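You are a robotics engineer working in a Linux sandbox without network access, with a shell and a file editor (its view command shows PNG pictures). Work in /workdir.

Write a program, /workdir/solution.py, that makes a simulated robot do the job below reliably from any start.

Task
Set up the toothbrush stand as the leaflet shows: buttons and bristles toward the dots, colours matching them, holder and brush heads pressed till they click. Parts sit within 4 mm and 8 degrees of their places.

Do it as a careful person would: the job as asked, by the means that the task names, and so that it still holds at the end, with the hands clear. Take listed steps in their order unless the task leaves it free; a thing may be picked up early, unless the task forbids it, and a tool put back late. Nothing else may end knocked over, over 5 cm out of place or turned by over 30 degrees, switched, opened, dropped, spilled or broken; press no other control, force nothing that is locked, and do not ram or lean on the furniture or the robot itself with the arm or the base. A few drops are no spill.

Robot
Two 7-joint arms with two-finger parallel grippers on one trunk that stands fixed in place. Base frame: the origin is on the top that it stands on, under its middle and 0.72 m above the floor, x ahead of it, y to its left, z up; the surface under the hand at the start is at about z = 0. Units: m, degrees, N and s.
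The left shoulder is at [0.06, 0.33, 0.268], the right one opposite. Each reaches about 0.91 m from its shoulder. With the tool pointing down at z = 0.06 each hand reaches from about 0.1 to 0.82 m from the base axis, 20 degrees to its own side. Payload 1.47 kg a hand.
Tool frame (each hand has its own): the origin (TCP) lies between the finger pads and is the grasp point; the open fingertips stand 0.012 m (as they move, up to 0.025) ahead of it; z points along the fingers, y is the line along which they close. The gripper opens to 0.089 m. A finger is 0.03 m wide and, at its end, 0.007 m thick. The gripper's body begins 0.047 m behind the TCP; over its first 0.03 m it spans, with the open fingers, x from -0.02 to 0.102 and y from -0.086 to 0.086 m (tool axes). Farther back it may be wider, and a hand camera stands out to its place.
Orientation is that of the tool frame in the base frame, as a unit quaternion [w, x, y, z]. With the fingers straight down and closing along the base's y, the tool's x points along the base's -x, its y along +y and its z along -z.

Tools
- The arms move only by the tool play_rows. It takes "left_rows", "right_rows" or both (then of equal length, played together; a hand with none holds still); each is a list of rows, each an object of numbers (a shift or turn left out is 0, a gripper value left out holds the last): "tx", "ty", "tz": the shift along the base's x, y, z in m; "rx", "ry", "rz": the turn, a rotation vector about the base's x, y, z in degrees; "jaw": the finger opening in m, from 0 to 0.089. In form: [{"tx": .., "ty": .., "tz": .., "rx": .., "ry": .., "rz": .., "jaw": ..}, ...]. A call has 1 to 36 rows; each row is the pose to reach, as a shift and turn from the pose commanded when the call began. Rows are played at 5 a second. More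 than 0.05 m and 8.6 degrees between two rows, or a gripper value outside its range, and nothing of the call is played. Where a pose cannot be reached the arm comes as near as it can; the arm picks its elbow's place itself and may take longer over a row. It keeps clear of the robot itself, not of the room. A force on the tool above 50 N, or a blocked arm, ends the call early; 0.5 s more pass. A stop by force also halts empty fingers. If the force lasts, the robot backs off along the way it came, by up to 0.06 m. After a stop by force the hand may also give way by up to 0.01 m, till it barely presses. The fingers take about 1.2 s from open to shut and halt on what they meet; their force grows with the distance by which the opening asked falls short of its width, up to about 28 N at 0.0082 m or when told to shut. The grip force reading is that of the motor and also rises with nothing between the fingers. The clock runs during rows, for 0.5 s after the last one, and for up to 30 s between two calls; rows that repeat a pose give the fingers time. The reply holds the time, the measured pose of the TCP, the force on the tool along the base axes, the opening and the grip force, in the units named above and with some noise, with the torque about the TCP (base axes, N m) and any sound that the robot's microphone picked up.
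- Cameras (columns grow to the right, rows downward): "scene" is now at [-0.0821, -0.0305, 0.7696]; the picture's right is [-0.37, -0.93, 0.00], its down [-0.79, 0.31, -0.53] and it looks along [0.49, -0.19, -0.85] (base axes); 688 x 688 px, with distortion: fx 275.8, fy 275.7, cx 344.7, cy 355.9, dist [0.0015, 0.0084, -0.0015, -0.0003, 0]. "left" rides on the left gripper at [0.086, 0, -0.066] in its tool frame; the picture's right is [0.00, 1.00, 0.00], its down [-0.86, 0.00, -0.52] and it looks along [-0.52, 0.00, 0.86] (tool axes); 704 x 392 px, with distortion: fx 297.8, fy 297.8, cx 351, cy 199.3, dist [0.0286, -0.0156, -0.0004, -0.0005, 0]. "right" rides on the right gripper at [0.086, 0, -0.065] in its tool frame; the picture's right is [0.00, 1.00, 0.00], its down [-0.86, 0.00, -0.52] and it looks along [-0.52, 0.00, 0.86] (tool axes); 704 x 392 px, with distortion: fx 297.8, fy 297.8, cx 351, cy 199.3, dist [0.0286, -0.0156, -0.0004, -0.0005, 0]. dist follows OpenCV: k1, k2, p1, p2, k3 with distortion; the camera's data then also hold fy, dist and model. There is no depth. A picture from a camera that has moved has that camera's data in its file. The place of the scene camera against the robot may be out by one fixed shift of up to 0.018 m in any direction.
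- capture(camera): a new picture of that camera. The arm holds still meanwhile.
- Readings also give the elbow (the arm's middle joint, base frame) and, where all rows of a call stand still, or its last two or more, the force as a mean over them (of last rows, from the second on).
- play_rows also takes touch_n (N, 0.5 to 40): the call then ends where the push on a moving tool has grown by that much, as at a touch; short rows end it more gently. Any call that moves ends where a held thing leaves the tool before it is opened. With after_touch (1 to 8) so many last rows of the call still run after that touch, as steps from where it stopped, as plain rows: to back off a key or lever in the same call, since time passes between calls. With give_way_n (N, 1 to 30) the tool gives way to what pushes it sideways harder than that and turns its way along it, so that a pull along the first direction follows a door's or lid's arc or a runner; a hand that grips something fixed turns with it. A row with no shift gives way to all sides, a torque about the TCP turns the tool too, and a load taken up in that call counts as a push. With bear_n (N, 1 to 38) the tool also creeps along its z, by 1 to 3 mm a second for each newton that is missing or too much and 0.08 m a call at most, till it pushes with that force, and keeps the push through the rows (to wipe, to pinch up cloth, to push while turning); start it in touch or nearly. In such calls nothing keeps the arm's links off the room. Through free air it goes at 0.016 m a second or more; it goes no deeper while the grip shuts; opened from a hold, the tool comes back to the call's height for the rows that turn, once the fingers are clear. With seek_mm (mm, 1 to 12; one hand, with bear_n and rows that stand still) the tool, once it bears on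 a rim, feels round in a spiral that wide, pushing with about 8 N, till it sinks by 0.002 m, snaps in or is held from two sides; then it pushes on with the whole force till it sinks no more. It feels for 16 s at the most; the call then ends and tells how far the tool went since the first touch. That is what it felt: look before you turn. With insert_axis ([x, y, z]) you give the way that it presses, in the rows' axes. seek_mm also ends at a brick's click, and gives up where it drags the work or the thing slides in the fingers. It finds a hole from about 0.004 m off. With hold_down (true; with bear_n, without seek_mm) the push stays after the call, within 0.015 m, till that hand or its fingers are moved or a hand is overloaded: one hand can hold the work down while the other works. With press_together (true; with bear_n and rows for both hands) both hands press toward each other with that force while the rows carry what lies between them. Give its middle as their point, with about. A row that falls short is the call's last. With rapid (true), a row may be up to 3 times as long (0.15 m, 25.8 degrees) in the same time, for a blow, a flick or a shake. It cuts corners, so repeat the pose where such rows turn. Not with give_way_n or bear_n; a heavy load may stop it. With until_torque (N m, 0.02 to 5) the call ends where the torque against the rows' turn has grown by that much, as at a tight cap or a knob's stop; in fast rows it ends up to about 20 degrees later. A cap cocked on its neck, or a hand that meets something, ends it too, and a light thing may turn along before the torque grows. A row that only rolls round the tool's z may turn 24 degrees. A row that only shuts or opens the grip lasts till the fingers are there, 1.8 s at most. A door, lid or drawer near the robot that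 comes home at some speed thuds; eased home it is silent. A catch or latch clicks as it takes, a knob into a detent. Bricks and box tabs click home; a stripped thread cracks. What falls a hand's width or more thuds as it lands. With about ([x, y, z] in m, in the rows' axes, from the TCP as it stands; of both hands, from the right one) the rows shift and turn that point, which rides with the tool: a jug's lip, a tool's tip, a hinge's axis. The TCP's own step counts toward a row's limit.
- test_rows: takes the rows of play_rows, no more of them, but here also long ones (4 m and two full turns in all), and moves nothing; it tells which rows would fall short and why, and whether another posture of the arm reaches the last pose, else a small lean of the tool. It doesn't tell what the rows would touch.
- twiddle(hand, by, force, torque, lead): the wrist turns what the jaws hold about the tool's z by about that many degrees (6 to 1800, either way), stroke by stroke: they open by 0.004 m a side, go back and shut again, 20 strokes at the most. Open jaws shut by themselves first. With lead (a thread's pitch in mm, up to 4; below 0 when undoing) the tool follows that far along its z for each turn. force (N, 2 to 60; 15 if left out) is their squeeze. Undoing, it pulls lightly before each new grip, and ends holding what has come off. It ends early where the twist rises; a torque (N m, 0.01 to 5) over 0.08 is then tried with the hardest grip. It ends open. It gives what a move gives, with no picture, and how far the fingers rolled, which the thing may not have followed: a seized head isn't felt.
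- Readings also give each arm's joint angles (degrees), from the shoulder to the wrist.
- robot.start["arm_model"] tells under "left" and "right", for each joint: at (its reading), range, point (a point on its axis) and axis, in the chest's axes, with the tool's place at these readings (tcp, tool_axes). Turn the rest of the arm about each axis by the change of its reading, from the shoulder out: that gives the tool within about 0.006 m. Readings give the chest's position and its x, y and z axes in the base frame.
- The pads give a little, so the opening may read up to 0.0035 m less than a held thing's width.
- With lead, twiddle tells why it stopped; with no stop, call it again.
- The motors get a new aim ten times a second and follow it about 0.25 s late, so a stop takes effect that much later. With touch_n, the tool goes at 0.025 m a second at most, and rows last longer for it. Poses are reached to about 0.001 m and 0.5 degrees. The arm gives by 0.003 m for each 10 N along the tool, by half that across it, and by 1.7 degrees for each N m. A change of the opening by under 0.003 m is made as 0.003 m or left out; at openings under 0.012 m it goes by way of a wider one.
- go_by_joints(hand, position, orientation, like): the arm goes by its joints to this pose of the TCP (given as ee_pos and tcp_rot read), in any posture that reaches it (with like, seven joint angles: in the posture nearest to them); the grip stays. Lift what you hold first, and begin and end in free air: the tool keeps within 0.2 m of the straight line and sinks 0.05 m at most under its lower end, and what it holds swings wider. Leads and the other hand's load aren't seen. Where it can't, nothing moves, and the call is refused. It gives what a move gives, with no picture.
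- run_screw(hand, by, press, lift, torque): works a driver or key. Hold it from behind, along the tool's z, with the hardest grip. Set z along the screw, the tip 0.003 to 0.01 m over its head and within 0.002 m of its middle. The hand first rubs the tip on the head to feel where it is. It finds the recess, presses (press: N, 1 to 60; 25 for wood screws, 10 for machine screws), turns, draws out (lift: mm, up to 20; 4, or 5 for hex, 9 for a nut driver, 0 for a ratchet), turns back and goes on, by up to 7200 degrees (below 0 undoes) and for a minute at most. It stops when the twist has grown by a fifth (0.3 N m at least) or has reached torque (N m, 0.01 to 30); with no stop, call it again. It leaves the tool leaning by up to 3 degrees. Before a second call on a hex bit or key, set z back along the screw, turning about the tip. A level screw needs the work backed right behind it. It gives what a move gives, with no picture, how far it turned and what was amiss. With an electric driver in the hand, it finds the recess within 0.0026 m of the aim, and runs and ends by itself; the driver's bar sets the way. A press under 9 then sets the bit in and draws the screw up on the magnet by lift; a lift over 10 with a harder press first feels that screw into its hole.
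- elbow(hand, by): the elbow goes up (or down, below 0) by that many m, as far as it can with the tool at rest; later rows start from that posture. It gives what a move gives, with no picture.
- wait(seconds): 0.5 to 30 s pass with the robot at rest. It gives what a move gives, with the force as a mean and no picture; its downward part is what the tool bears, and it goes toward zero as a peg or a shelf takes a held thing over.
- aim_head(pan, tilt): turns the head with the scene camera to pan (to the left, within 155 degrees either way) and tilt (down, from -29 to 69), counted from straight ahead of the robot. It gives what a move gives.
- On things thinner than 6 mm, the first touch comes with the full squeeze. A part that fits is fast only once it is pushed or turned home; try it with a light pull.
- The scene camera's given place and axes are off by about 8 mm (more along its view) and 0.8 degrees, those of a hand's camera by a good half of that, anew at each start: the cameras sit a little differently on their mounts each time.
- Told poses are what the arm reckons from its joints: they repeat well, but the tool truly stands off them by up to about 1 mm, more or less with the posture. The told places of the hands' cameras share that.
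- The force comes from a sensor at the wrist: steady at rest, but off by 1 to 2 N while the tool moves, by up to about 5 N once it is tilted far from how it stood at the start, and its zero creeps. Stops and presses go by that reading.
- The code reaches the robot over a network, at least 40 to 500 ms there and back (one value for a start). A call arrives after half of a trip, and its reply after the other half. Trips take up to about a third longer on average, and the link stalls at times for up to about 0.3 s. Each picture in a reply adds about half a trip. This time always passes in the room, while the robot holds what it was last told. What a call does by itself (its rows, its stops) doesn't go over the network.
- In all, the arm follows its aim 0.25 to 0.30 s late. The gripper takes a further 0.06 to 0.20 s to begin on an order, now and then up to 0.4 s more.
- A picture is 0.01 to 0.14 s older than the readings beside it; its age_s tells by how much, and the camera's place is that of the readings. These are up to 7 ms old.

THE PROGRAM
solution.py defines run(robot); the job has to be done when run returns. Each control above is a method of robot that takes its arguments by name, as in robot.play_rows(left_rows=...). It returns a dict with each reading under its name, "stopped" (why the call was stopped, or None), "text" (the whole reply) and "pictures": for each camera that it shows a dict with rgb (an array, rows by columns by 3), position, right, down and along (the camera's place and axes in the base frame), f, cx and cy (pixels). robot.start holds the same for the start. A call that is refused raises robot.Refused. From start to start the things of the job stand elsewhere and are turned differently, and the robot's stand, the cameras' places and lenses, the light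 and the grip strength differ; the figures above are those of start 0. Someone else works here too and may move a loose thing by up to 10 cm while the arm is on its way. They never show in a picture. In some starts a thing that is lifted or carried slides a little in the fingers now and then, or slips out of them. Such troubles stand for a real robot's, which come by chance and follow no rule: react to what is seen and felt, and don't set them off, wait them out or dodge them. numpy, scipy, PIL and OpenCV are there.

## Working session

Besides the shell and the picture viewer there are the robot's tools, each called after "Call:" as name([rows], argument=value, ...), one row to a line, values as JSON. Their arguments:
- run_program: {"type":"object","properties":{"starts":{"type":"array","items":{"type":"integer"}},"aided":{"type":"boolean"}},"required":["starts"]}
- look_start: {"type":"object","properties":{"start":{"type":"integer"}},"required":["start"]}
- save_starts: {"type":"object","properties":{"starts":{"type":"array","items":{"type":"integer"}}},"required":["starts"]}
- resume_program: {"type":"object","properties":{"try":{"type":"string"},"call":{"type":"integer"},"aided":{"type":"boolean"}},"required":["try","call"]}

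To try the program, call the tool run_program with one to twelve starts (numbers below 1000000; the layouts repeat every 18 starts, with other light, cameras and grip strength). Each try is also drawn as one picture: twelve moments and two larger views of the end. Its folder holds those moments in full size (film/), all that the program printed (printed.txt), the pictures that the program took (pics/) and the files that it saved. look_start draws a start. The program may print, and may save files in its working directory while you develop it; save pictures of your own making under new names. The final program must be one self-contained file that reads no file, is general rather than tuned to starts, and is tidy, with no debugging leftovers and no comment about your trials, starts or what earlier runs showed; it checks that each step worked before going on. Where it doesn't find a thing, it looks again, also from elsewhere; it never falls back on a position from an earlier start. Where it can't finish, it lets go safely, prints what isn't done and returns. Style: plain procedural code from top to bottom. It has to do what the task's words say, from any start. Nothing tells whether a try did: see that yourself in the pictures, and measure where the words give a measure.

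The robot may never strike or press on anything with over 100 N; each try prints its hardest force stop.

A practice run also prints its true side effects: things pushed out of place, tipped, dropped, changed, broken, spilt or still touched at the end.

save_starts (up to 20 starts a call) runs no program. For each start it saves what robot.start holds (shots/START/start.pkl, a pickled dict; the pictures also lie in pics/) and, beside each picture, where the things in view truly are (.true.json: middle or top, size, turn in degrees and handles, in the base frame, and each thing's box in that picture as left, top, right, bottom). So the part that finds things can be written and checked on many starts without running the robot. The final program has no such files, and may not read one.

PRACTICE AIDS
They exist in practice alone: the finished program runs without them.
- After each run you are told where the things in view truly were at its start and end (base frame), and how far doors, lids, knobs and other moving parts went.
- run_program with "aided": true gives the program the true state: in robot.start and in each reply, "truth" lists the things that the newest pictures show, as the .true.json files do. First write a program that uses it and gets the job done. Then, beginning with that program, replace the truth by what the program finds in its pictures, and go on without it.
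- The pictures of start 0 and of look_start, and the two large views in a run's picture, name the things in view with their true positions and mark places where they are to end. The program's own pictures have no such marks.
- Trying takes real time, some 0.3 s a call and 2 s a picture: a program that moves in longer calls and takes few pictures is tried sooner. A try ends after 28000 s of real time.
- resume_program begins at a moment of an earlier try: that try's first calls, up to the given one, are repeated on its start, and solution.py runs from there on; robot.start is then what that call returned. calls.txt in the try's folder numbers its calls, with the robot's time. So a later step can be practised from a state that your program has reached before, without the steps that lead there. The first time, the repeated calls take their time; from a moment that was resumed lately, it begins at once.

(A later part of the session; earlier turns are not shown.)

View /workdir/tmp/a.png

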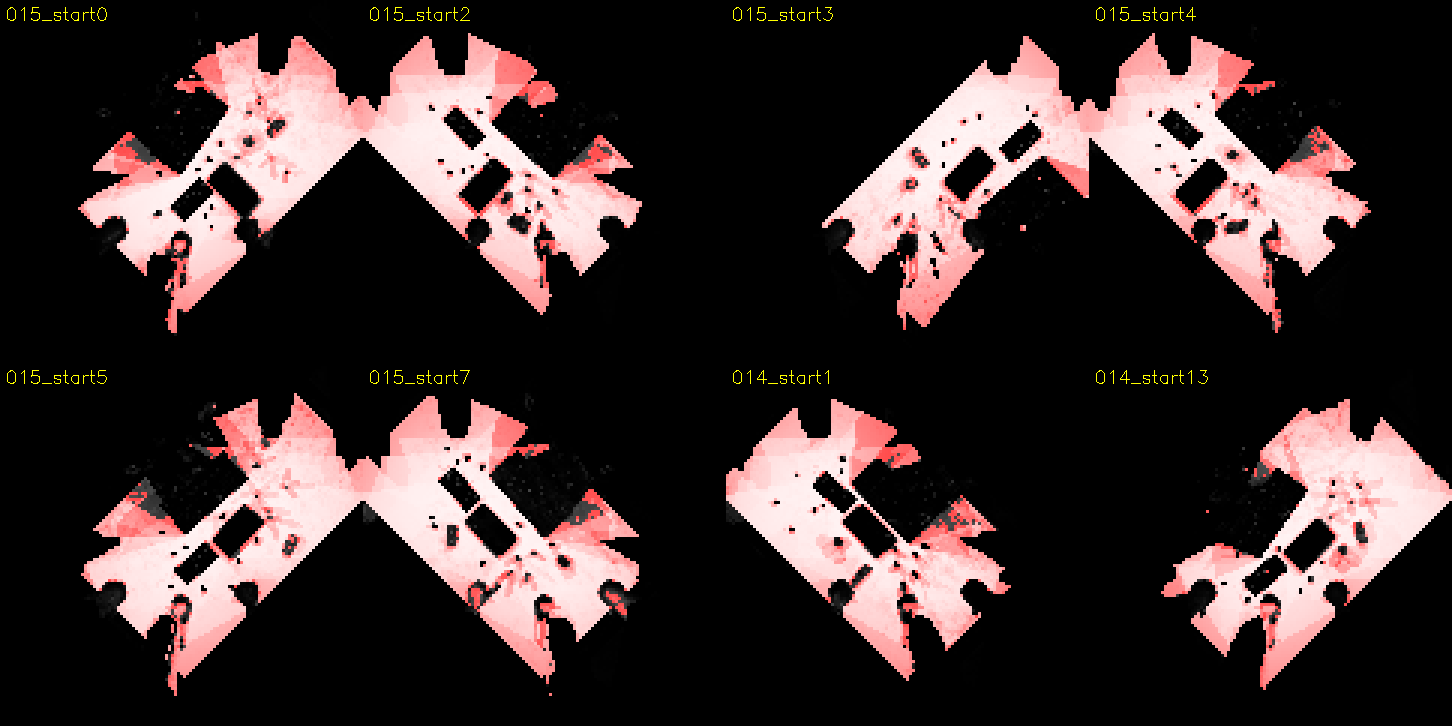

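```bash
cd /workdir && ls src dev && wc -l src/*.py
```

```text
dev:
ba.py
base.py
build.sh
cal8.py
col.py
data.py
fk.py
geo.py
ins.py
lg.sh
mont.py
mot.py
moved.py
off.py
show.py
side.py
wrap.py

src:
a_head.py
b_shapes.py
c_vision.py
d_motion.py
e_find.py
f_plan.py
g_job.py
   78 src/a_head.py
  140 src/b_shapes.py
  371 src/c_vision.py
  293 src/d_motion.py
  209 src/e_find.py
  244 src/f_plan.py
  314 src/g_job.py
 1649 total
```

```bash
cd /workdir && cat src/a_*.py src/b_*.py
```

```text
"""Sets up the toothbrush stand: holder, tube, timer, tumbler, handles, rings, heads, covers.

Lengths are in metres (shapes are written in millimetres), angles in degrees.
A pose is a pair (position, rotation matrix) in the robot's base frame.
"""
import cv2
import numpy as np
from scipy.spatial import ConvexHull, cKDTree
from scipy.spatial.transform import Rotation


class Record:
    """A bundle of named values."""

    def __init__(self, **values):
        self.__dict__.update(values)


class Trouble(Exception):
    """A step did not work out."""


HANDS = ("left", "right")
state = Record()

# ---------------------------------------------------------------- geometry

UP = np.array([0.0, 0.0, 1.0])
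LEVEL = np.eye(3)
STANDING = (np.zeros(3), LEVEL)


def turn(axis, degrees):
    return Rotation.from_euler(axis, degrees, degrees=True).as_matrix()


def mm(*values):
    return np.array(values, float) / 1000


def put(pose, points):
    """Points given in the frame of a pose, in the frame that the pose is given in."""
    return points @ pose[1].T + pose[0]


def chain(a, b):
    return put(a, b[0]), a[1] @ b[1]


def invert(pose):
    return -pose[1].T @ pose[0], pose[1].T


def shifted(pose, shift):
    return pose[0] + shift, pose[1]


def nudged(pose, step):
    """The pose after a shift and a turn (radians) that are given in its own axes."""
    return chain(pose, (step[:3], Rotation.from_rotvec(step[3:]).as_matrix()))


def angle_between(a, b):
    return np.degrees(Rotation.from_matrix(a @ b.T).magnitude())


def heading(vector):
    return np.degrees(np.arctan2(vector[1], vector[0]))


def levelled(pose):
    """The nearest pose that stands flat on the table."""
    return pose[0] * [1, 1, 0], turn("z", heading(pose[1][:, 0]))


def distance(a, b):
    return float(np.linalg.norm(a - b))

# ---------------------------------------------------------------- the things and their shapes

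def rounded(z, a, b, r, x=0, y=0, bulge=1):
    """A level outline from its height, half width, half depth, corner radius and middle, in mm."""
    rise = np.sin(np.radians(np.linspace(0, 90, 7))) ** (1 / bulge)
    u, v = a - min(r, a) * (1 - rise[::-1]), b - min(r, b) * (1 - rise)
    return np.c_[np.r_[u, -u[::-1], -u, u[::-1]] + x, np.r_[v, v[::-1], -v, -v[::-1]] + y, np.full(28, z)] / 1000


def solid(colours, *sections):
    """A convex piece that is spanned by level outlines."""
    points = np.vstack([rounded(*section) for section in sections])
    planes = np.unique(ConvexHull(points).equations.round(6), axis=0)
    return Record(colours=colours, points=points, planes=planes, facing=None)


def round_solid(colours, *sections):
    """A turned piece from heights and radii."""
    return solid(colours, *[(z, r, r, r) for z, r in sections])


def mark(colours, section, facing=LEVEL):
    """A flat patch, or the mouth of a hole, that shows from one side only."""
    return Record(colours=colours, points=rounded(*section) @ facing.T, facing=facing[:, 2])


def disc(colours, z, r, x=0, y=0):
    return mark(colours, (z, r, r, r, x, y))


def solids(shape):
    return [piece for piece in shape if piece.facing is None]


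def outside_by(piece, points):
    """About how far points lie outside of a piece; negative within it."""
    return (points @ piece.planes[:, :3].T + piece.planes[:, 3]).max(-1)


def corners(thing):
    return np.vstack([piece.points for piece in solids(thing.shape)])


DOTS = {"blue": -87, "red": -29, "yellow": 29, "purple": 87}        # each dot's place along the row

SHAPES = {
    "base": [solid("white", (0, 125, 66, 12.8), (26, 125, 66, 12.8)),
             disc("hollow", 26, 25.6, -78, 31), mark("hollow", (26, 53, 23.5, 4.8, 50, 31))]
    + [mark("hollow", (26, 15, 12.5, 8.3, x, -28)) for x in DOTS.values()]
    + [disc(colour, 26, 6.3, x, -53) for colour, x in DOTS.items()],
    "leaflet": [solid("white", (0, 210, 1, 0, 0, -95), (267, 210, 1, 0, 0, 51)),
                solid("", (3, 205, 90, 0), (255, 205, 1, 0, 0, 51))],
    "post": [round_solid("", (0, 52), (75, 52)), solid("", (60, 95, 32, 9, -50), (105, 95, 32, 9, -50)),
             solid("", (105, 35, 25, 9, -45), (700, 40, 25, 9, -70))],
    "pedestal": [round_solid("", (0, 64), (12, 64)), round_solid("", (12, 58), (330, 58)),
                 solid("", (10, 30, 30, 9, -70), (60, 30, 30, 9, -70))],
    "hand": [solid("", (-320, 70, 70, 30), (-100, 95, 75, 30, 30), (-44, 80, 90, 30, 45), (30, 25, 65, 9))],
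    "bottle": [round_solid("teal", (0, 29), (30, 29)), round_solid("white", (30, 29), (82, 29)),
               round_solid("teal", (82, 29), (92, 29), (127, 15)), round_solid("white", (127, 17), (150, 17))],
    "rack": [solid("wood", (0, 104.4, 49.5, 1), (8, 104.4, 49.5, 1))],
    "holder": [solid("green", (0, 52.5, 23, 6), (36, 52.5, 23, 6)),
               disc("hollow", 36, 15.2, -22), disc("hollow", 36, 12.1, 28)],
    "tube": [round_solid("teal", (0, 13.9), (21.9, 14.2)),
             solid("white", (21.9, 13.3, 14.3, 99), (39.6, 14.3, 12.5, 99)),
             solid("teal", (39.6, 14.3, 12.5, 99), (61, 16, 10.1, 99), (84.6, 18, 6.1, 99)),
             solid("white", (84.6, 18, 6.1, 99), (112.3, 20.6, 0.7, 99))],
    "timer": [round_solid("orange", (0, 11.3), (11.8, 11.3)), round_solid("", (11.8, 8), (63.2, 8)),
              round_solid("orange", (63.2, 11.3), (74, 11.3), (75, 10.3))],
    "tumbler": [round_solid("green", (0, 24.3), (74.8, 29.1)), disc("hollow", 74.8, 26)],
    "handle": [solid("white", *[(z, 14.6 * size, 12.1 * size, 99, 0, 0, 1.5)
                                for z, size in ((0, 0.86), (3.5, 1), (76, 1), (101, 0.93), (115, 0.735))]),
               round_solid("any", (115, 2.1), (139.3, 2.1), (140, 1.4)),
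               mark("hollow", (12, 6.5, 27, 0, 0, 57), turn("x", 90))],
    "head": [round_solid("white", (0, 7.45), (14.8, 6.55), (38, 3.35)), round_solid("white", (38, 3.35), (47.5, 2.7)),
             solid("white", (47.5, 5.4, 2.1, 1.2, 0, 1.7), (67, 5.4, 2.1, 1.2, 0, 1.7), (68, 4.6, 1.3, 0.8, 0, 1.7)),
             solid("teal blue white", (49.2, 4.2, 5.2, 0.5, 0, -5.6), (64.9, 4.2, 5.2, 0.5, 0, -5.6))],
}
for hue in DOTS:
    SHAPES[hue + " ring"] = [round_solid(hue, (0, 9.1), (8.1, 9.1)), disc("hollow", 8.1, 3.3)]
    SHAPES[hue + " cover"] = [solid(hue, (0, 8.2, 10.05, 3), (24.5, 8.2, 10.05, 3), (25.4, 7.3, 9.2, 3)),
                              mark("hollow", (0, 7, 8.8, 2), turn("x", 180))]


def new_thing(name, pose):
    return Record(name=name, kind=name.split()[-1], shape=SHAPES[name], pose=pose, host=None, tried=[])


def named(name):
    return [thing for thing in state.things if thing.name == name]


def loose(name):
    return [thing for thing in named(name) if thing.host is None]


def middle(thing):
    return put(thing.pose, (corners(thing).min(0) + corners(thing).max(0)) / 2)


def resting(name, side):
    """How a thing comes to lie, centred on the origin, when it falls on one of its sides."""
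    points = corners(new_thing(name, STANDING))
    centre = (points.min(0) + points.max(0)) / 2
    leans = [turn("y", lean) @ side for lean in np.arange(-12, 12.1, 0.5)]
    axes = min(leans, key=lambda axes: -((points - centre) @ axes[2]).min())
    return -axes @ centre - UP * ((points - centre) @ axes[2]).min(), axes


def on_side(*rolls):
    return [turn("y", 90) @ turn("z", roll) for roll in rolls]


UPSIDE_DOWN = [turn("y", 180)]
SIDES = {"holder": on_side(90, 270) + UPSIDE_DOWN, "tube": on_side(90), "timer": on_side(0),
         "tumbler": on_side(0) + UPSIDE_DOWN, "handle": on_side(0, 90, 180, 270), "head": on_side(0, 180, 270),
         "ring": on_side(0), "cover": on_side(0, 90) + UPSIDE_DOWN}


def fallen_poses(name):
    return [resting(name, side) for side in SIDES.get(name.split()[-1], [])]


def box_corners(low, high):
    return np.array([[x, y, z] for x in (low[0], high[0]) for y in (low[1], high[1]) for z in (low[2], high[2])])


def fingertip(opening):
    """How far the fingertips stand ahead of the TCP: the fingers ride on a linkage."""
    return np.sqrt(0.055 ** 2 - (opening / 2 - 0.009) ** 2) - 0.030


def finger_boxes(opening):
    """Boxes (low corner, high corner) in the tool frame round both fingers and their links."""
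    tip, pad = fingertip(opening), opening / 2
    boxes = []
    for half, outer, start, end in mm((15.5, 7, 17, 0), (15.5, 12.5, 40, 17), (17, 21, 50, 38), (17, 42, 75, 50)):
        boxes.append((np.array([-half, pad, tip - start]), np.array([half, pad + outer, tip - end])))
        boxes.append((np.array([-half, -pad - outer, tip - start]), np.array([half, -pad, tip - end])))
    return boxes
```

```bash
cd /workdir && cat src/c_*.py
```

```text
# ---------------------------------------------------------------- pictures and colours

CAMERA_AXES = np.array([[0, 1, 0], [-0.8556, 0, -0.5176], [-0.5176, 0, 0.8556]]).T
CAMERA = (mm(86.5, 0, -66.7), Rotation.from_matrix(CAMERA_AXES).as_matrix())
TABLE_SHADE = np.array([0.39, 0.48, 0.61])      # the table top's colour against white

# Each colour is a stretch in the plane (log red/green, log blue/yellow) of a white-balanced picture.
HUES = {
    "white": ((0.01, -0.03), (-0.03, 0.05)), "table": ((-0.14, 0.20), (-0.22, 0.31)),
    "blue": ((-0.25, 0.47), (-0.60, 0.85)), "teal": ((-0.58, 0.36), (-1.20, 0.62)),
    "green": ((-0.24, 0.08), (-0.42, 0.13)), "purple": ((0.10, 0.30), (0.30, 0.45)),
    "red": ((0.42, -0.12), (1.30, -0.55)), "orange": ((0.38, -0.52), (0.60, -1.15)),
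    "yellow": ((0.07, -0.58), (0.12, -1.20)), "wood": ((0.08, -0.19), (0.14, -0.38)),
}


def hue_tables():
    """For each colour, how much of each place in the colour plane belongs to it."""
    grid = np.stack(np.meshgrid(*[np.linspace(-1.6, 1.6, 256)] * 2, indexing="ij"), -1)
    gaps = []
    for start, end in np.array(list(HUES.values())):
        along = np.clip((grid - start) @ (end - start) / np.sum((end - start) ** 2), 0, 1)
        gaps.append(np.linalg.norm(grid - start - along[..., None] * (end - start), axis=-1))
    weights = np.exp(-(np.array(gaps) - np.min(gaps, 0)) / 0.03)
    return dict(zip(HUES, (weights / weights.sum(0)).astype(np.float32)))


HUE_TABLES = hue_tables()


def table_colour(rgb):
    pixels = rgb[::4, ::4].reshape(-1, 3).astype(float)
    red, green, blue = pixels.T
    bluish = (blue > 1.1 * red) & (blue > 0.98 * green) & (green > red) & (green > 50) & (green < 160)
    return np.median(pixels[bluish], 0) if bluish.mean() > 0.1 else None


def likeness(view, pixels, colours):
    """How far (0 to 1) each pixel has one of these colours."""
    level = np.log((pixels + np.float32(8)) / (state.white[view.hand] + 8))
    red, green, blue = level[..., 0], level[..., 1], level[..., 2]
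    light = (red + green + blue) / 3
    if colours == "black":
        return np.clip((-1.05 - light) / 0.25, 0, 1)
    cell = [np.clip((v + 1.6) * 80, 0, 255).astype(np.intp) for v in (red - green, blue - (red + green) / 2)]
    total = 0
    for name in colours.split():
        darkest = {"white": -1.35, "wood": -1.1, "table": -1.1}.get(name, -2.4)
        total = total + HUE_TABLES[name][cell[0], cell[1]] * np.clip((light - darkest) / 0.2 + 1, 0, 1)
    return total


def camera_pose(view):
    return chain(view.tool, state.mount[view.hand])


def project(view, points):
    """Pixel places of points; those behind the camera land far outside of the picture."""
    local = put(invert(camera_pose(view)), points)
    depth = np.maximum(local[..., 2], 1e-3)
    x, y = np.clip(local[..., 0] / depth, -1.7, 1.7), np.clip(local[..., 1] / depth, -1.2, 1.2)
    k1, k2, p1, p2 = view.dist[:4]
    r2 = x * x + y * y
    grow = 1 + r2 * (k1 + k2 * r2)
    u = view.cx + view.fx * (x * grow + 2 * p1 * x * y + p2 * (r2 + 2 * x * x))
    v = view.cy + view.fy * (y * grow + p1 * (r2 + 2 * y * y) + 2 * p2 * x * y)
    return np.stack([u, v], -1)


def sample(image, places):
    places = places.astype(np.float32)
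    return cv2.remap(image, places[..., 0], places[..., 1], cv2.INTER_LINEAR)


def new_view(hand, picture, position, opening):
    """A picture with the tool's pose and a mask of the pixels that the fingers leave free."""
    axes = np.array([picture["right"], picture["down"], picture["along"]]).T
    view = Record(
        hand=hand, rgb=np.ascontiguousarray(picture["rgb"]), opening=opening,
        tool=(np.array(position), Rotation.from_matrix(axes @ CAMERA[1].T).as_matrix()),
        fx=picture["f"], fy=picture["fy"], cx=picture["cx"], cy=picture["cy"], dist=picture["dist"])
    table = table_colour(view.rgb)
    if table is not None and len(state.tables[hand]) < 12:
        state.tables[hand].append(table)
        state.white[hand] = (np.median(state.tables[hand], 0) / TABLE_SHADE).astype(np.float32)
    mask_fingers(view)
    return view


def mask_fingers(view):
    view.free = np.zeros(view.rgb.shape[:2], np.uint8)
    view.free[3:-3, 3:-3] = 1
    for low, high in finger_boxes(view.opening):
        outline = cv2.convexHull(np.round(project(view, put(view.tool, box_corners(low, high)))).astype(np.int32))
        cv2.fillConvexPoly(view.free, outline, 0)
    view.free = cv2.erode(view.free, np.ones((5, 5), np.uint8))


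# ---------------------------------------------------------------- fitting shapes to pictures

def behind(piece, eye, points):
    """Which of these points a piece hides from the eye."""
    start = piece.planes[:, :3] @ eye + piece.planes[:, 3] + 3e-4
    rate = (points - eye) @ piece.planes[:, :3].T + 1e-12
    crossing = -start / rate
    return np.where(rate < 0, crossing, 0).max(1) < np.where(rate > 0, crossing, 1).min(1, initial=1)


def in_the_way(view, thing):
    """The other things that may hide some of this one."""
    eye = camera_pose(view)[0]

    def cone(other):
        rays = put(other.pose, corners(other)[::3]) - eye
        rays /= np.linalg.norm(rays, axis=1, keepdims=True)
        axis = rays.mean(0) / np.linalg.norm(rays.mean(0))
        return axis, np.arccos(min((rays @ axis).min(), 1))

    axis, spread = cone(thing)
    near = []
    for other in state.things:
        other_axis, other_spread = cone(other)
        if other is not thing and np.arccos(min(axis @ other_axis, 1)) < spread + other_spread:
            near.append(other)
    return near


def in_sight(view, thing, points):
    """Which of these points on a thing neither the fingers nor other things hide."""
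    eye, shown = camera_pose(view)[0], sample(view.free, project(view, points)[None])[0] > 0
    for other in in_the_way(view, thing):
        for piece in solids(other.shape):
            shown &= ~behind(piece, put(invert(other.pose), eye), put(invert(other.pose), points))
    return shown


def outlines(view, thing, others):
    """For each piece of a thing: the points of its outline that the camera sees, with their outward directions."""
    eye = camera_pose(view)[0]
    for piece in thing.shape:
        sight = put(invert(thing.pose), eye) - piece.points[0]
        if not piece.colours or piece.facing is not None and sight @ piece.facing < 0.2 * np.linalg.norm(sight):
            continue
        points = put(thing.pose, piece.points)
        places = project(view, points).astype(np.float32)
        order = cv2.convexHull(places, returnPoints=False)[:, 0]
        sides = np.roll(places[order], -1, 0) - places[order]
        lengths = np.linalg.norm(sides, axis=1) + 1e-6
        ends = np.cumsum(lengths)
        count = int(np.clip(ends[-1] / 2.5, 8, 110))
        at = (np.arange(count) + 0.5) * ends[-1] / count
        side = np.searchsorted(ends, at)
        back = ((ends[side] - at) / lengths[side])[:, None]
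        rim = back * points[order[side]] + (1 - back) * points[order[(side + 1) % len(order)]]
        spots = project(view, rim)
        shown = sample(view.free, spots[None])[0] > 0
        for other in [thing] + others:
            frame = invert(other.pose)
            for cover in solids(other.shape):
                if shown.any() and not (cover is piece and other is thing):
                    shown[shown] = ~behind(cover, put(frame, eye), put(frame, rim[shown]))
        if shown.any():
            yield piece, rim[shown], spots[shown], (sides[:, ::-1] * [1, -1] / lengths[:, None])[side[shown]]


def find_edges(view, piece, spots, normals, reach):
    """How far (pixels) along each normal the piece's edge lies in the picture, and how clear that edge is."""
    steps = np.arange(-reach - 8, reach + 3.01, 0.5)
    line = spots[:, None] + steps[:, None] * normals[:, None]
    beside = 0.8 * normals[:, None, ::-1] * [1, -1]
    profile = sum(sample(view.rgb, line + k * beside).astype(np.float32) for k in (-1, 0, 1)) / 3

    def at(values, pixels=0):
        return values[:, 16 + int(2 * pixels):len(steps) - 6 + int(2 * pixels)]

    change = (at(profile, 0.5) - at(profile, -0.5)) * (200 / state.white[view.hand])
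    slope, trust = np.linalg.norm(change, axis=-1), 0.6
    if piece.colours == "hollow":
        slope, trust = np.maximum(change.sum(-1), 0) / 3 ** 0.5, 1 - likeness(view, at(profile, 1), "black")
    elif piece.colours != "any":
        like = likeness(view, profile, piece.colours)
        inside = np.max([(at(like, -2) + at(like, -3)) / 2, 0.7 * at(like, -5), 0.5 * at(like, -8)], 0)
        trust = inside * (1 - 0.4 * (at(like, 2) + at(like, 3)))
    offsets = at(steps[None])[0]
    peak = np.zeros_like(slope, bool)
    peak[:, 1:-1] = (slope[:, 1:-1] >= slope[:, :-2]) & (slope[:, 1:-1] > slope[:, 2:])
    clear = np.minimum(slope / 12, 3) ** 0.7 * trust * peak * (slope > 3) * (sample(view.free, at(line)) > 0)
    best = np.clip(np.argmax(clear * np.exp(-0.5 * (offsets / reach) ** 2), 1), 1, len(offsets) - 2)
    rows = np.arange(len(spots))
    before, top, after = (slope[rows, best + k] for k in (-1, 0, 1))
    fine = np.clip((before - after) / (2 * (before - 2 * top + after) - 1e-6), -0.5, 0.5)
    return offsets[best] + 0.5 * fine, np.clip(clear[rows, best] / 0.5 - 0.2, 0, 1)


def measure(view, thing, others, reach):
    """Outline points, how their pixels move outward per metre, the misses (pixels) and their weights."""
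    found = [(rim, spots, normals, *find_edges(view, piece, spots, normals, reach))
             for piece, rim, spots, normals in outlines(view, thing, others)]
    if not found:
        return np.zeros((0, 3)), np.zeros((0, 3)), np.zeros(0), np.zeros(0)
    rim, spots, normals, miss, weight = map(np.concatenate, zip(*found))
    moved = project(view, rim[:, None] + 1e-4 * LEVEL) - spots[:, None]
    return rim, np.einsum("nij,nj->ni", moved, normals) / 1e-4, miss, weight


def lever(pose, points, rates):
    """How the outline's pixels move with a shift and a turn of the pose in its own axes."""
    return np.hstack([rates @ pose[1], np.cross(points - pose[0], rates) @ pose[1]])


def robust_step(rates, miss, weight, slack, pull, scale):
    """Least squares that discounts stray edges; each unknown is drawn toward pull, to within its slack."""
    step = np.zeros(len(slack))
    for loose in (4, 2, 1, 1, 1):
        share = weight / (1 + ((miss - rates @ step) / (scale * loose)) ** 2) ** 2
        step = np.linalg.solve(rates.T * share @ rates + np.diag(slack ** -2.0), rates.T * share @ miss + pull / slack ** 2)
    return step


def riders(thing):
    """The parts that have been set on a thing, and those on them."""
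    return [found for part in state.things if part.host is thing for found in [part] + riders(part)]


def place(thing, pose):
    """Gives a thing a new pose; what has been set on it goes along."""
    change = chain(pose, invert(thing.pose))
    for member in [thing] + riders(thing):
        position, axes = chain(change, member.pose)
        member.pose = position, Rotation.from_matrix(axes).as_matrix()


def fit(views, thing, slack, reaches=(6, 3, 2), axes=None):
    """Moves a thing, with its riders, till the outline meets the pictures; gives the share of it that does.

    slack: by how much it may give, as a shift (mm) and a turn (degrees) along the axes (its own, if none).
    """
    slack = np.r_[mm(*slack[:3]), np.radians(slack[3:])] + 1e-7
    sights = [(view, member, in_the_way(view, member)) for view in views for member in [thing] + riders(thing)]
    gone, support = np.zeros(6), 0.0
    for reach in reaches:
        found = [measure(*sight, reach) for sight in sights]
        if sum(len(rim) for rim, *_ in found) < 8:
            return 0.0
        points, rates, miss, weight = map(np.concatenate, zip(*found))
        frame = thing.pose if axes is None else (thing.pose[0], axes)
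        rates = lever(frame, points, rates)
        step = robust_step(rates, miss, weight, slack, -gone, reach / 2.5)
        place(thing, chain(nudged(frame, step), chain(invert(frame), thing.pose)))
        gone = gone + step
        support = float(np.mean(weight * (np.abs(miss - rates @ step) < 1)))
    return support


def refit(views, thing, slack, least, shifts=()):
    """Brings a thing's pose up to date, if the pictures show at least this share of its outline near there."""
    before, trials = thing.pose, []
    for shift, reaches in [(0, (3, 2, 2))] + [(shift, (9, 5, 3, 2)) for shift in shifts]:
        place(thing, shifted(before, shift))
        trials.append((fit(views, thing, slack, reaches, LEVEL) - 0.03 * len(reaches[3:]), thing.pose))
        if trials[-1][0] > 0.85:
            break
    support, pose = max(trials, key=lambda trial: trial[0])
    place(thing, pose if support > least else before)
    return support > least


def share_in_view(view, thing):
    return sample(view.free, project(view, put(thing.pose, corners(thing)))[None]).mean()


def best_views(views, thing, count):
    """The views that show most of the thing from nearest by."""
    worth = [share_in_view(view, thing) ** 2 / distance(view.tool[0], thing.pose[0]) for view in views]
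    return [views[k] for k in np.argsort(worth)[::-1][:count] if worth[k] > 0.1]


def calibrate(views, things, reaches):
    """Finds how the cameras truly sit on the hands, together with the poses of these things."""
    slack = np.r_[np.tile([0.005] * 3 + [0.01] * 3, 2), np.tile([0.01, 0.01, 1e-7, 1e-7, 1e-7, 0.1], len(things))]
    for reach in reaches:
        rows = []
        for view in views:
            for k, thing in enumerate(things):
                points, rates, miss, weight = measure(view, thing, in_the_way(view, thing), reach)
                block = np.zeros((len(miss), 2 + len(things), 6))
                block[:, HANDS.index(view.hand)] = -lever(camera_pose(view), points, rates)
                block[:, 2 + k] = lever(thing.pose, points, rates)
                rows.append((block.reshape(len(miss), len(slack)), miss, weight))
        steps = robust_step(*map(np.concatenate, zip(*rows)), slack, 0 * slack, reach / 2.5).reshape(-1, 6)
        for hand, step in zip(HANDS, steps):
            state.mount[hand] = nudged(state.mount[hand], step)
        for thing, step in zip(things, steps[2:]):
            thing.pose = nudged(thing.pose, step)
    for view in views:
        mask_fingers(view)


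# ---------------------------------------------------------------- searching the table

TRIAL_TURNS = {"base": [0, 180], "holder": [0, 180], "handle": range(0, 360, 60), "head": range(0, 360, 90),
               "tube": [0, 60, 120], "cover": [0, 60, 120]}


def colour_map(views, colours, points):
    """How well the views agree that there is something of these colours at each point."""
    if colours == "no table":
        return np.clip(1 - 6 * colour_map(views, "table", points), 0, 1)
    total, weights = 0, 1.5
    for view in views:
        places = project(view, points)
        weight = sample(view.free, places) / np.sum((points - view.tool[0]) ** 2, -1).clip(0.04)
        total = total + weight * likeness(view, sample(view.rgb, places), colours)
        weights = weights + weight
    return (total / weights).astype(np.float32)


def level_grid(centre, radius, cell, z):
    steps = np.arange(-int(radius / cell), int(radius / cell) + 1) * cell
    x, y = np.meshgrid(centre[0] + steps, centre[1] + steps, indexing="ij")
    return np.dstack([x, y, np.full_like(x, z)]).astype(np.float32)


def likely_spots(views, thing, rest, centre, radius, count):
    """Where, and turned how, a thing that rests like this matches the colours in the views best."""
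    size = np.linalg.norm(put(rest, corners(thing))[:, :2], axis=1).max()
    cell = np.clip(size / 20, 0.0025, 0.008)
    yaws = np.arange(0, 360, 10 if size > 0.04 else 45)
    scores = layers = 0
    for piece in solids(thing.shape):
        low, high = np.sort(put(rest, piece.points)[:, 2])[[0, -1]]
        for z in np.linspace(low, high, 2 * int((high - low) / 0.04) + 3)[1::2] if piece.colours not in ("", "any") else []:
            stencil = put(invert(rest), level_grid((0, 0), size + 5 * cell, cell, z))
            inside = outside_by(piece, stencil) < cell / 2
            gap = np.min([outside_by(other, stencil) for other in solids(thing.shape)], 0)
            around = (gap > 1.5 * cell) & (gap < 4.5 * cell)
            kernel = (inside / inside.sum() - around / around.sum()).astype(np.float32)
            seen = colour_map(views, piece.colours, level_grid(centre, radius, cell, z))
            layers += 1
            turns = [cv2.getRotationMatrix2D([len(kernel) // 2] * 2, float(yaw), 1) for yaw in yaws]
            scores = scores + np.array([cv2.filter2D(seen, -1, cv2.warpAffine(kernel, t, kernel.shape)) for t in turns])
    best, grid = scores.max(0), level_grid(centre, radius, cell, 0).astype(float)
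    for _ in range(count):
        i, j = np.unravel_index(best.argmax(), best.shape)
        yield (grid[i, j], turn("z", yaws[scores[:, i, j].argmax()])), best[i, j] / layers
        best[np.linalg.norm(grid - grid[i, j], axis=-1) < max(0.015, size / 2)] = -9


def overlaps(thing):
    middles = put(thing.pose, np.array([piece.points.mean(0) for piece in solids(thing.shape)]))
    return any(outside_by(piece, put(invert(other.pose), middles)).min() < 0.001
               for other in state.things if other is not thing for piece in solids(other.shape))


def search(views, name, rest, centre, radius, count):
    """Things of this name that the views may show resting like this near a place."""
    found = []
    turns = TRIAL_TURNS.get(name.split()[-1], [0]) if abs(rest[1][2, 2]) > 0.9 else [0, 180]
    for spot, match in likely_spots(views, new_thing(name, rest), rest, centre, radius, count):
        trials = []
        for yaw in turns if match > 0.1 else []:
            thing = new_thing(name, chain((spot[0], turn("z", yaw) @ spot[1]), rest))
            near = best_views(views, thing, 5)
            if near and not overlaps(thing):
                fit(near[:3], thing, (10, 10, 0, 0, 0, 30), (8, 5, 3), LEVEL)
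                thing.support = fit(near, thing, (5, 5, 0, 0, 0, 20), (3, 2), LEVEL)
                trials.append(thing)
        if trials:
            found.append(max(trials, key=lambda thing: thing.support))
            found[-1].match = match
    return found
```

```bash
cd /workdir && cat src/d_*.py
```

```text
# ---------------------------------------------------------------- moving the arms

SIDE = {"left": 1, "right": -1}
SHOULDER = {hand: np.array([0.06, 0.33 * SIDE[hand], 0.268]) for hand in HANDS}
WIDE = 0.089
WRIST = 0.25            # from the TCP back to the wrist
REACH = 0.705           # from the shoulder to the wrist
UPPER_ARM, FOREARM, WRIST_LINK = 0.298, 0.351, 0.076


def other_hand(hand):
    return HANDS[1 - HANDS.index(hand)]


def hands_in_order():
    return [state.main, other_hand(state.main)]


def tool(yaw, tilt=0):
    """Fingers down and leaning by tilt toward yaw; the camera is on the other side."""
    return turn("z", yaw) @ turn("y", -tilt) @ np.diag([-1.0, 1.0, -1.0])


def reading(hand):
    w, x, y, z = state.reply[hand + "_tcp_rot"]
    return np.array(state.reply[hand + "_ee_pos"]), Rotation.from_quat([x, y, z, w]).as_matrix()


def opening(hand):
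    return state.reply[hand + "_opening"]


def joints(hand):
    return list(state.reply[hand + "_joint angles"])


def wrist_offset(hand, pose):
    return pose[0] - WRIST * pose[1][:, 2] - SHOULDER[hand]


def to_polar(hand, pose):
    """The wrist's radius and bearing from the shoulder, and the hand's twist against that bearing."""
    wrist = wrist_offset(hand, pose)
    return np.array([np.hypot(*wrist[:2]), heading(wrist), (heading(pose[1][:, 1]) - 90 - heading(wrist)) % 360])


def from_polar(hand, radius, bearing, twist, z, tilt=0):
    return np.r_[SHOULDER[hand][:2] + radius * turn("z", bearing)[:2, 0], z], tool(bearing + twist, tilt)


def station(hand, radius, outward, twist, z, tilt=0):
    """A polar pose that is mirrored for the two hands."""
    return from_polar(hand, radius, SIDE[hand] * outward, SIDE[hand] * twist, z, tilt)


def drawn_in(hand, pose):
    """The pose, brought nearer to the shoulder if the arm is too short for it."""
    wrist = wrist_offset(hand, pose)
    share = np.sqrt(REACH ** 2 - wrist[2] ** 2) / np.hypot(*wrist[:2])
    return shifted(pose, np.r_[wrist[:2], 0] * min(share - 1, 0))


def line(start, goal, step=0.045):
    """Poses along the straight way to a goal, at most a row apart."""
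    shift, spin = goal[0] - start[0], Rotation.from_matrix(goal[1] @ start[1].T).as_rotvec()
    count = int(max(np.linalg.norm(shift) / step, np.degrees(np.linalg.norm(spin)) / 8.3)) + 1
    return [(start[0] + shift * k / count, Rotation.from_rotvec(spin * k / count).as_matrix() @ start[1])
            for k in range(1, count + 1)]


def rows_for(hand, poses, jaw, longest_turn):
    """Rows for the poses, up to the one that is turned farther than this from the hand's aim."""
    position, axes = state.aim[hand]
    rows, spin = [], np.zeros(3)
    for p, r in poses[:36]:
        short = Rotation.from_matrix(r @ axes.T).as_rotvec(degrees=True)
        spin = min(short, short * (1 - 360 / (np.linalg.norm(short) + 1e-9)), key=lambda way: distance(way, spin))
        if np.linalg.norm(spin) > longest_turn:
            break
        rows.append(dict(zip(("tx", "ty", "tz", "rx", "ry", "rz"), np.r_[p - position, spin].tolist())))
    return rows if jaw is None else [dict(row, jaw=float(np.clip(jaw, 0, WIDE))) for row in rows]


def reachable(hand, poses, jaw):
    """Asks the robot whether the arm can go through these poses."""
    try:
        return "fall short" not in state.robot.test_rows(**{hand + "_rows": rows_for(hand, poses, jaw, 290)})["text"]
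    except state.robot.Refused:
        return False


def arrive(hand, reply, goal):
    """Takes note of the reply to a move; gives whether the hand got to its goal."""
    state.reply = reply
    state.heard += str(reply.get("heard", ""))
    position, axes = reading(hand)
    kept_axes = angle_between(axes, goal[1]) < 1.5
    there = not reply["stopped"] and kept_axes and distance(position, goal[0]) < 0.004
    state.aim[hand] = goal[0] if there else position, goal[1] if kept_axes else axes
    return there


def play(hand, poses, jaw=None, **options):
    """Plays one row for each pose; gives whether the hand arrived."""
    while poses:
        rows = rows_for(hand, poses, jaw, 170)
        if not arrive(hand, state.robot.play_rows(**{hand + "_rows": rows}, **options), poses[len(rows) - 1]):
            return False
        poses = poses[len(rows):]
    return True


def move(hand, goal, step=0.045, **options):
    """Goes straight to a pose, by step a row, and comes to rest there."""
    return play(hand, line(state.aim[hand], goal, step) + [goal] * 2, **options)


def rise(hand, height, step=0.01):
    return move(hand, drawn_in(hand, shifted(state.aim[hand], UP * height)), step)


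def set_jaw(hand, width):
    play(hand, [state.aim[hand]] * 2, width)


def right_elbow(hand):
    """Rows let the elbow drift sideways; this brings it back to the top while the hand stays where it is."""
    pose, like = state.aim[hand], joints(hand)
    if abs(like[2]) > 7:
        like[0], like[2], like[4] = -SIDE[hand] * float(to_polar(hand, pose)[1]), 0, 0
        x, y, z, w = Rotation.from_matrix(pose[1]).as_quat().tolist()
        try:
            reply = state.robot.go_by_joints(hand=hand, position=pose[0].tolist(), orientation=[w, x, y, z], like=like)
        except state.robot.Refused:
            reply = state.robot.elbow(hand=hand, by=0.2)
        arrive(hand, reply, pose)


def look(hand):
    picture = state.robot.capture(camera=hand)["pictures"][hand]
    return new_view(hand, picture, reading(hand)[0], opening(hand))


# ---------------------------------------------------------------- keeping clear

def surface(shape):
    """Points all over the outside of a shape."""
    found = []
    for piece in solids(shape):
        size = np.ptp(piece.points, axis=0).max()
        step = np.clip(size / 35, 0.003, 0.012)
        shares = np.linspace(0, 1, int(size / step) + 2)
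        weights = np.array([(a, b, 1 - a - b) for a in shares for b in shares if a + b < 1.001])
        points = (weights @ piece.points[ConvexHull(piece.points).simplices]).reshape(-1, 3)
        found.append(points[np.unique((points / step).round() @ [1, 1e3, 1e6], return_index=True)[1]])
    return np.vstack(found)


SURFACES = {name: surface(shape) for name, shape in SHAPES.items()}
SURFACES["leaflet"] *= [1.03, 1.08, 1.03]
BODY_BOXES = [(mm(-24, -56, -80), mm(24, 56, -47)), (mm(-42, -56, -170), mm(42, 56, -80)),
              (mm(66, -24, -100), mm(115, 24, -44)), (mm(30, -18, -145), mm(100, 18, -80)),
              (mm(-60, -60, -320), mm(60, 60, -170))]
HAND_CORNERS = np.vstack([box_corners(*box) for box in BODY_BOXES + finger_boxes(WIDE)])


def obstacles(leave_out=None):
    return np.vstack([put(thing.pose, SURFACES[thing.name]) for thing in state.things if thing is not leave_out])


def hand_bulk(*openings):
    """A bulk is a list of frames in the tool's frame, each with its boxes."""
    return [(STANDING, np.array(BODY_BOXES + [box for width in openings for box in finger_boxes(width)]))]


def load_bulk(part, grip):
    return [(grip, np.array([(piece.points.min(0), piece.points.max(0)) for piece in solids(part.shape)]))]


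def clearance(points, pose, bulk):
    """The least distance (up to 5 cm) between the points and a bulk that rides with a pose."""
    least = 0.05
    for frame, boxes in bulk:
        local = put(invert(chain(pose, frame)), points)
        local = local[np.all((local > boxes.min((0, 1)) - least) & (local < boxes.max((0, 1)) + least), 1), None]
        gaps = np.maximum(np.maximum(boxes[:, 0] - local, local - boxes[:, 1]), 0)
        least = float(np.sqrt(np.sum(gaps ** 2, -1).min(initial=least ** 2)))
    return least


def lowest(pose, boxes):
    return min(put(pose, box_corners(*box))[:, 2].min() for box in boxes)


def arm_line(hand, pose):
    """Where the elbow and the forearm's end are while the elbow stands up."""
    wrist = wrist_offset(hand, pose)
    outward = np.r_[wrist[:2], 0] / np.hypot(*wrist[:2])
    inward = pose[1][2, 2] * outward - (pose[1][:, 2] @ outward) * UP
    end = wrist + WRIST_LINK * inward / np.linalg.norm(inward)
    span = np.linalg.norm(end)
    slope = np.arctan2(end[2], end @ outward)
    slope += np.arccos(np.clip((UPPER_ARM ** 2 + span ** 2 - FOREARM ** 2) / (2 * UPPER_ARM * span), -1, 1))
    return SHOULDER[hand] + UPPER_ARM * (np.cos(slope) * outward + np.sin(slope) * UP), SHOULDER[hand] + end


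def arm_room(hand, pose):
    """The room that the arm has to spare toward the wall and the leaflet."""
    if state.wall is None:
        return 0.05
    (elbow, end), leaflet, (normal, offset) = arm_line(hand, pose), named("leaflet")[0], state.wall
    sideways = abs(np.sin(np.radians(heading(end - SHOULDER[hand]) - heading(normal))))
    farthest = max(elbow @ normal + 0.06 + 0.1 * sideways, end @ normal + 0.08, (put(pose, HAND_CORNERS) @ normal).max())
    links = np.vstack([np.linspace(SHOULDER[hand], elbow, 6)[2:], np.linspace(elbow, end, 8)])
    return min(offset - 0.015 - farthest, outside_by(leaflet.shape[1], put(invert(leaflet.pose), links)).min() - 0.07)


def route(hand, start, goal, bulk, points, twist=180):
    """A free way up, round the shoulder and down again, as low as may be; twist tells how the wrist is wound."""
    def room(pose):
        return min(clearance(points, pose, bulk), arm_room(hand, pose))

    def climb(pose, level, least):
        for lift in (0.04, 1):
            top = drawn_in(hand, shifted(pose, UP * min(lift, level[0][2] - pose[0][2])))
            if (all(room(between) >= least for between in line(pose, top, 0.02))
                    and all(room(between) > 0.012 for between in line(top, level, 0.02))):
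                return [pose, top, level]
        return None

    if room(goal) < 0.001:
        return None
    ends = np.array([to_polar(hand, start), to_polar(hand, goal)])
    ends[0, 2] += 360 * round((twist - ends[0, 2]) / 360)
    floor = max(start[0][2], goal[0][2], *[0.16 - lowest(chain((0, tool(0)), frame), boxes) for frame, boxes in bulk])
    for z in np.arange(floor, max(floor, 0.45) + 0.01, 0.04):
        for near, far in ((0.28, 0.7), (0.28, 0.3), (0.2, 0.2)):
            a, b = np.clip(ends, (near, -170, 15), (far, 170, 345))
            count = int(max(np.hypot(b[0] - a[0], np.radians(b[1] - a[1]) * max(a[0], b[0])) / 0.045,
                            abs(sum(b[1:] - a[1:])) / 8.2)) + 2
            arc = [drawn_in(hand, from_polar(hand, *key, z)) for key in np.linspace(a, b, count)]
            up = all(room(pose) > 0.025 for pose in arc) and climb(start, arc[0], min(room(start), 0))
            down = up and climb(goal, arc[-1], 0.001)
            if down:
                return Record(up=up, arc=arc[1:], down=down[::-1], swing=abs(b[1] - a[1]),
                              outline=up[1:] + arc[1:-1:count // 12 + 1] + down[::-1])
    return None


def route_from_here(hand, goal, jaw):
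    bulk = hand_bulk(opening(hand), jaw) + (load_bulk(state.held, state.grip) if state.held else [])
    points = np.vstack([obstacles(state.held), put(reading(other_hand(hand)), SURFACES["hand"])])
    return route(hand, state.aim[hand], goal, bulk, points, 180 + SIDE[hand] * joints(hand)[6])


def travel(hand, goal, jaw=None):
    """Takes the hand, and what it holds, to a pose by a free way."""
    way = route_from_here(hand, goal, opening(hand) if jaw is None else jaw)
    if way is None or not reachable(hand, way.outline, jaw):
        raise Trouble("there is no free way for the %s hand" % hand)
    length = len(way.arc) // int(way.swing / 40 + 1) + 1
    legs = [way.arc[k:k + length] for k in range(0, len(way.arc), length)] + [way.down[1:] + [goal] * 2]
    legs[0] = way.up[1:2] + way.up[1:] + legs[0]
    for leg in legs:
        play(hand, [pose for a, b in zip([state.aim[hand]] + leg, leg + leg[-1:]) for pose in line(a, b, 0.049)], jaw)
        if leg is not legs[-1] and not state.reply["stopped"]:
            right_elbow(hand)
        if state.reply["stopped"] or distance(reading(hand)[0], leg[-1][0]) > 0.01:
            raise Trouble("the %s hand was stopped on its way" % hand)


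def park(hand):
    """Takes an arm up and out of the other's way: the main one out along the wall, the other one drawn in."""
    goals = [station(hand, 0.25, -10, 180, 0.42)]
    if state.wall and hand == state.main:
        goals.insert(0, station(hand, 0.5, (SIDE[hand] * heading(state.wall[0])) % 180 - 90, 180, 0.42))
    elif state.wall:
        goals.insert(0, station(hand, 0.2, 5, 320, 0.45))
    for goal in goals:
        if distance(state.aim[hand][0], goal[0]) < 0.01:
            return
        way = route_from_here(hand, goal, opening(hand))
        if way and reachable(hand, way.outline, None):
            return travel(hand, goal)
    raise Trouble("the %s arm can't get out of the way" % hand)


def use(hand):
    """Clears the field for one hand."""
    park(other_hand(hand))
    state.hand = hand
```

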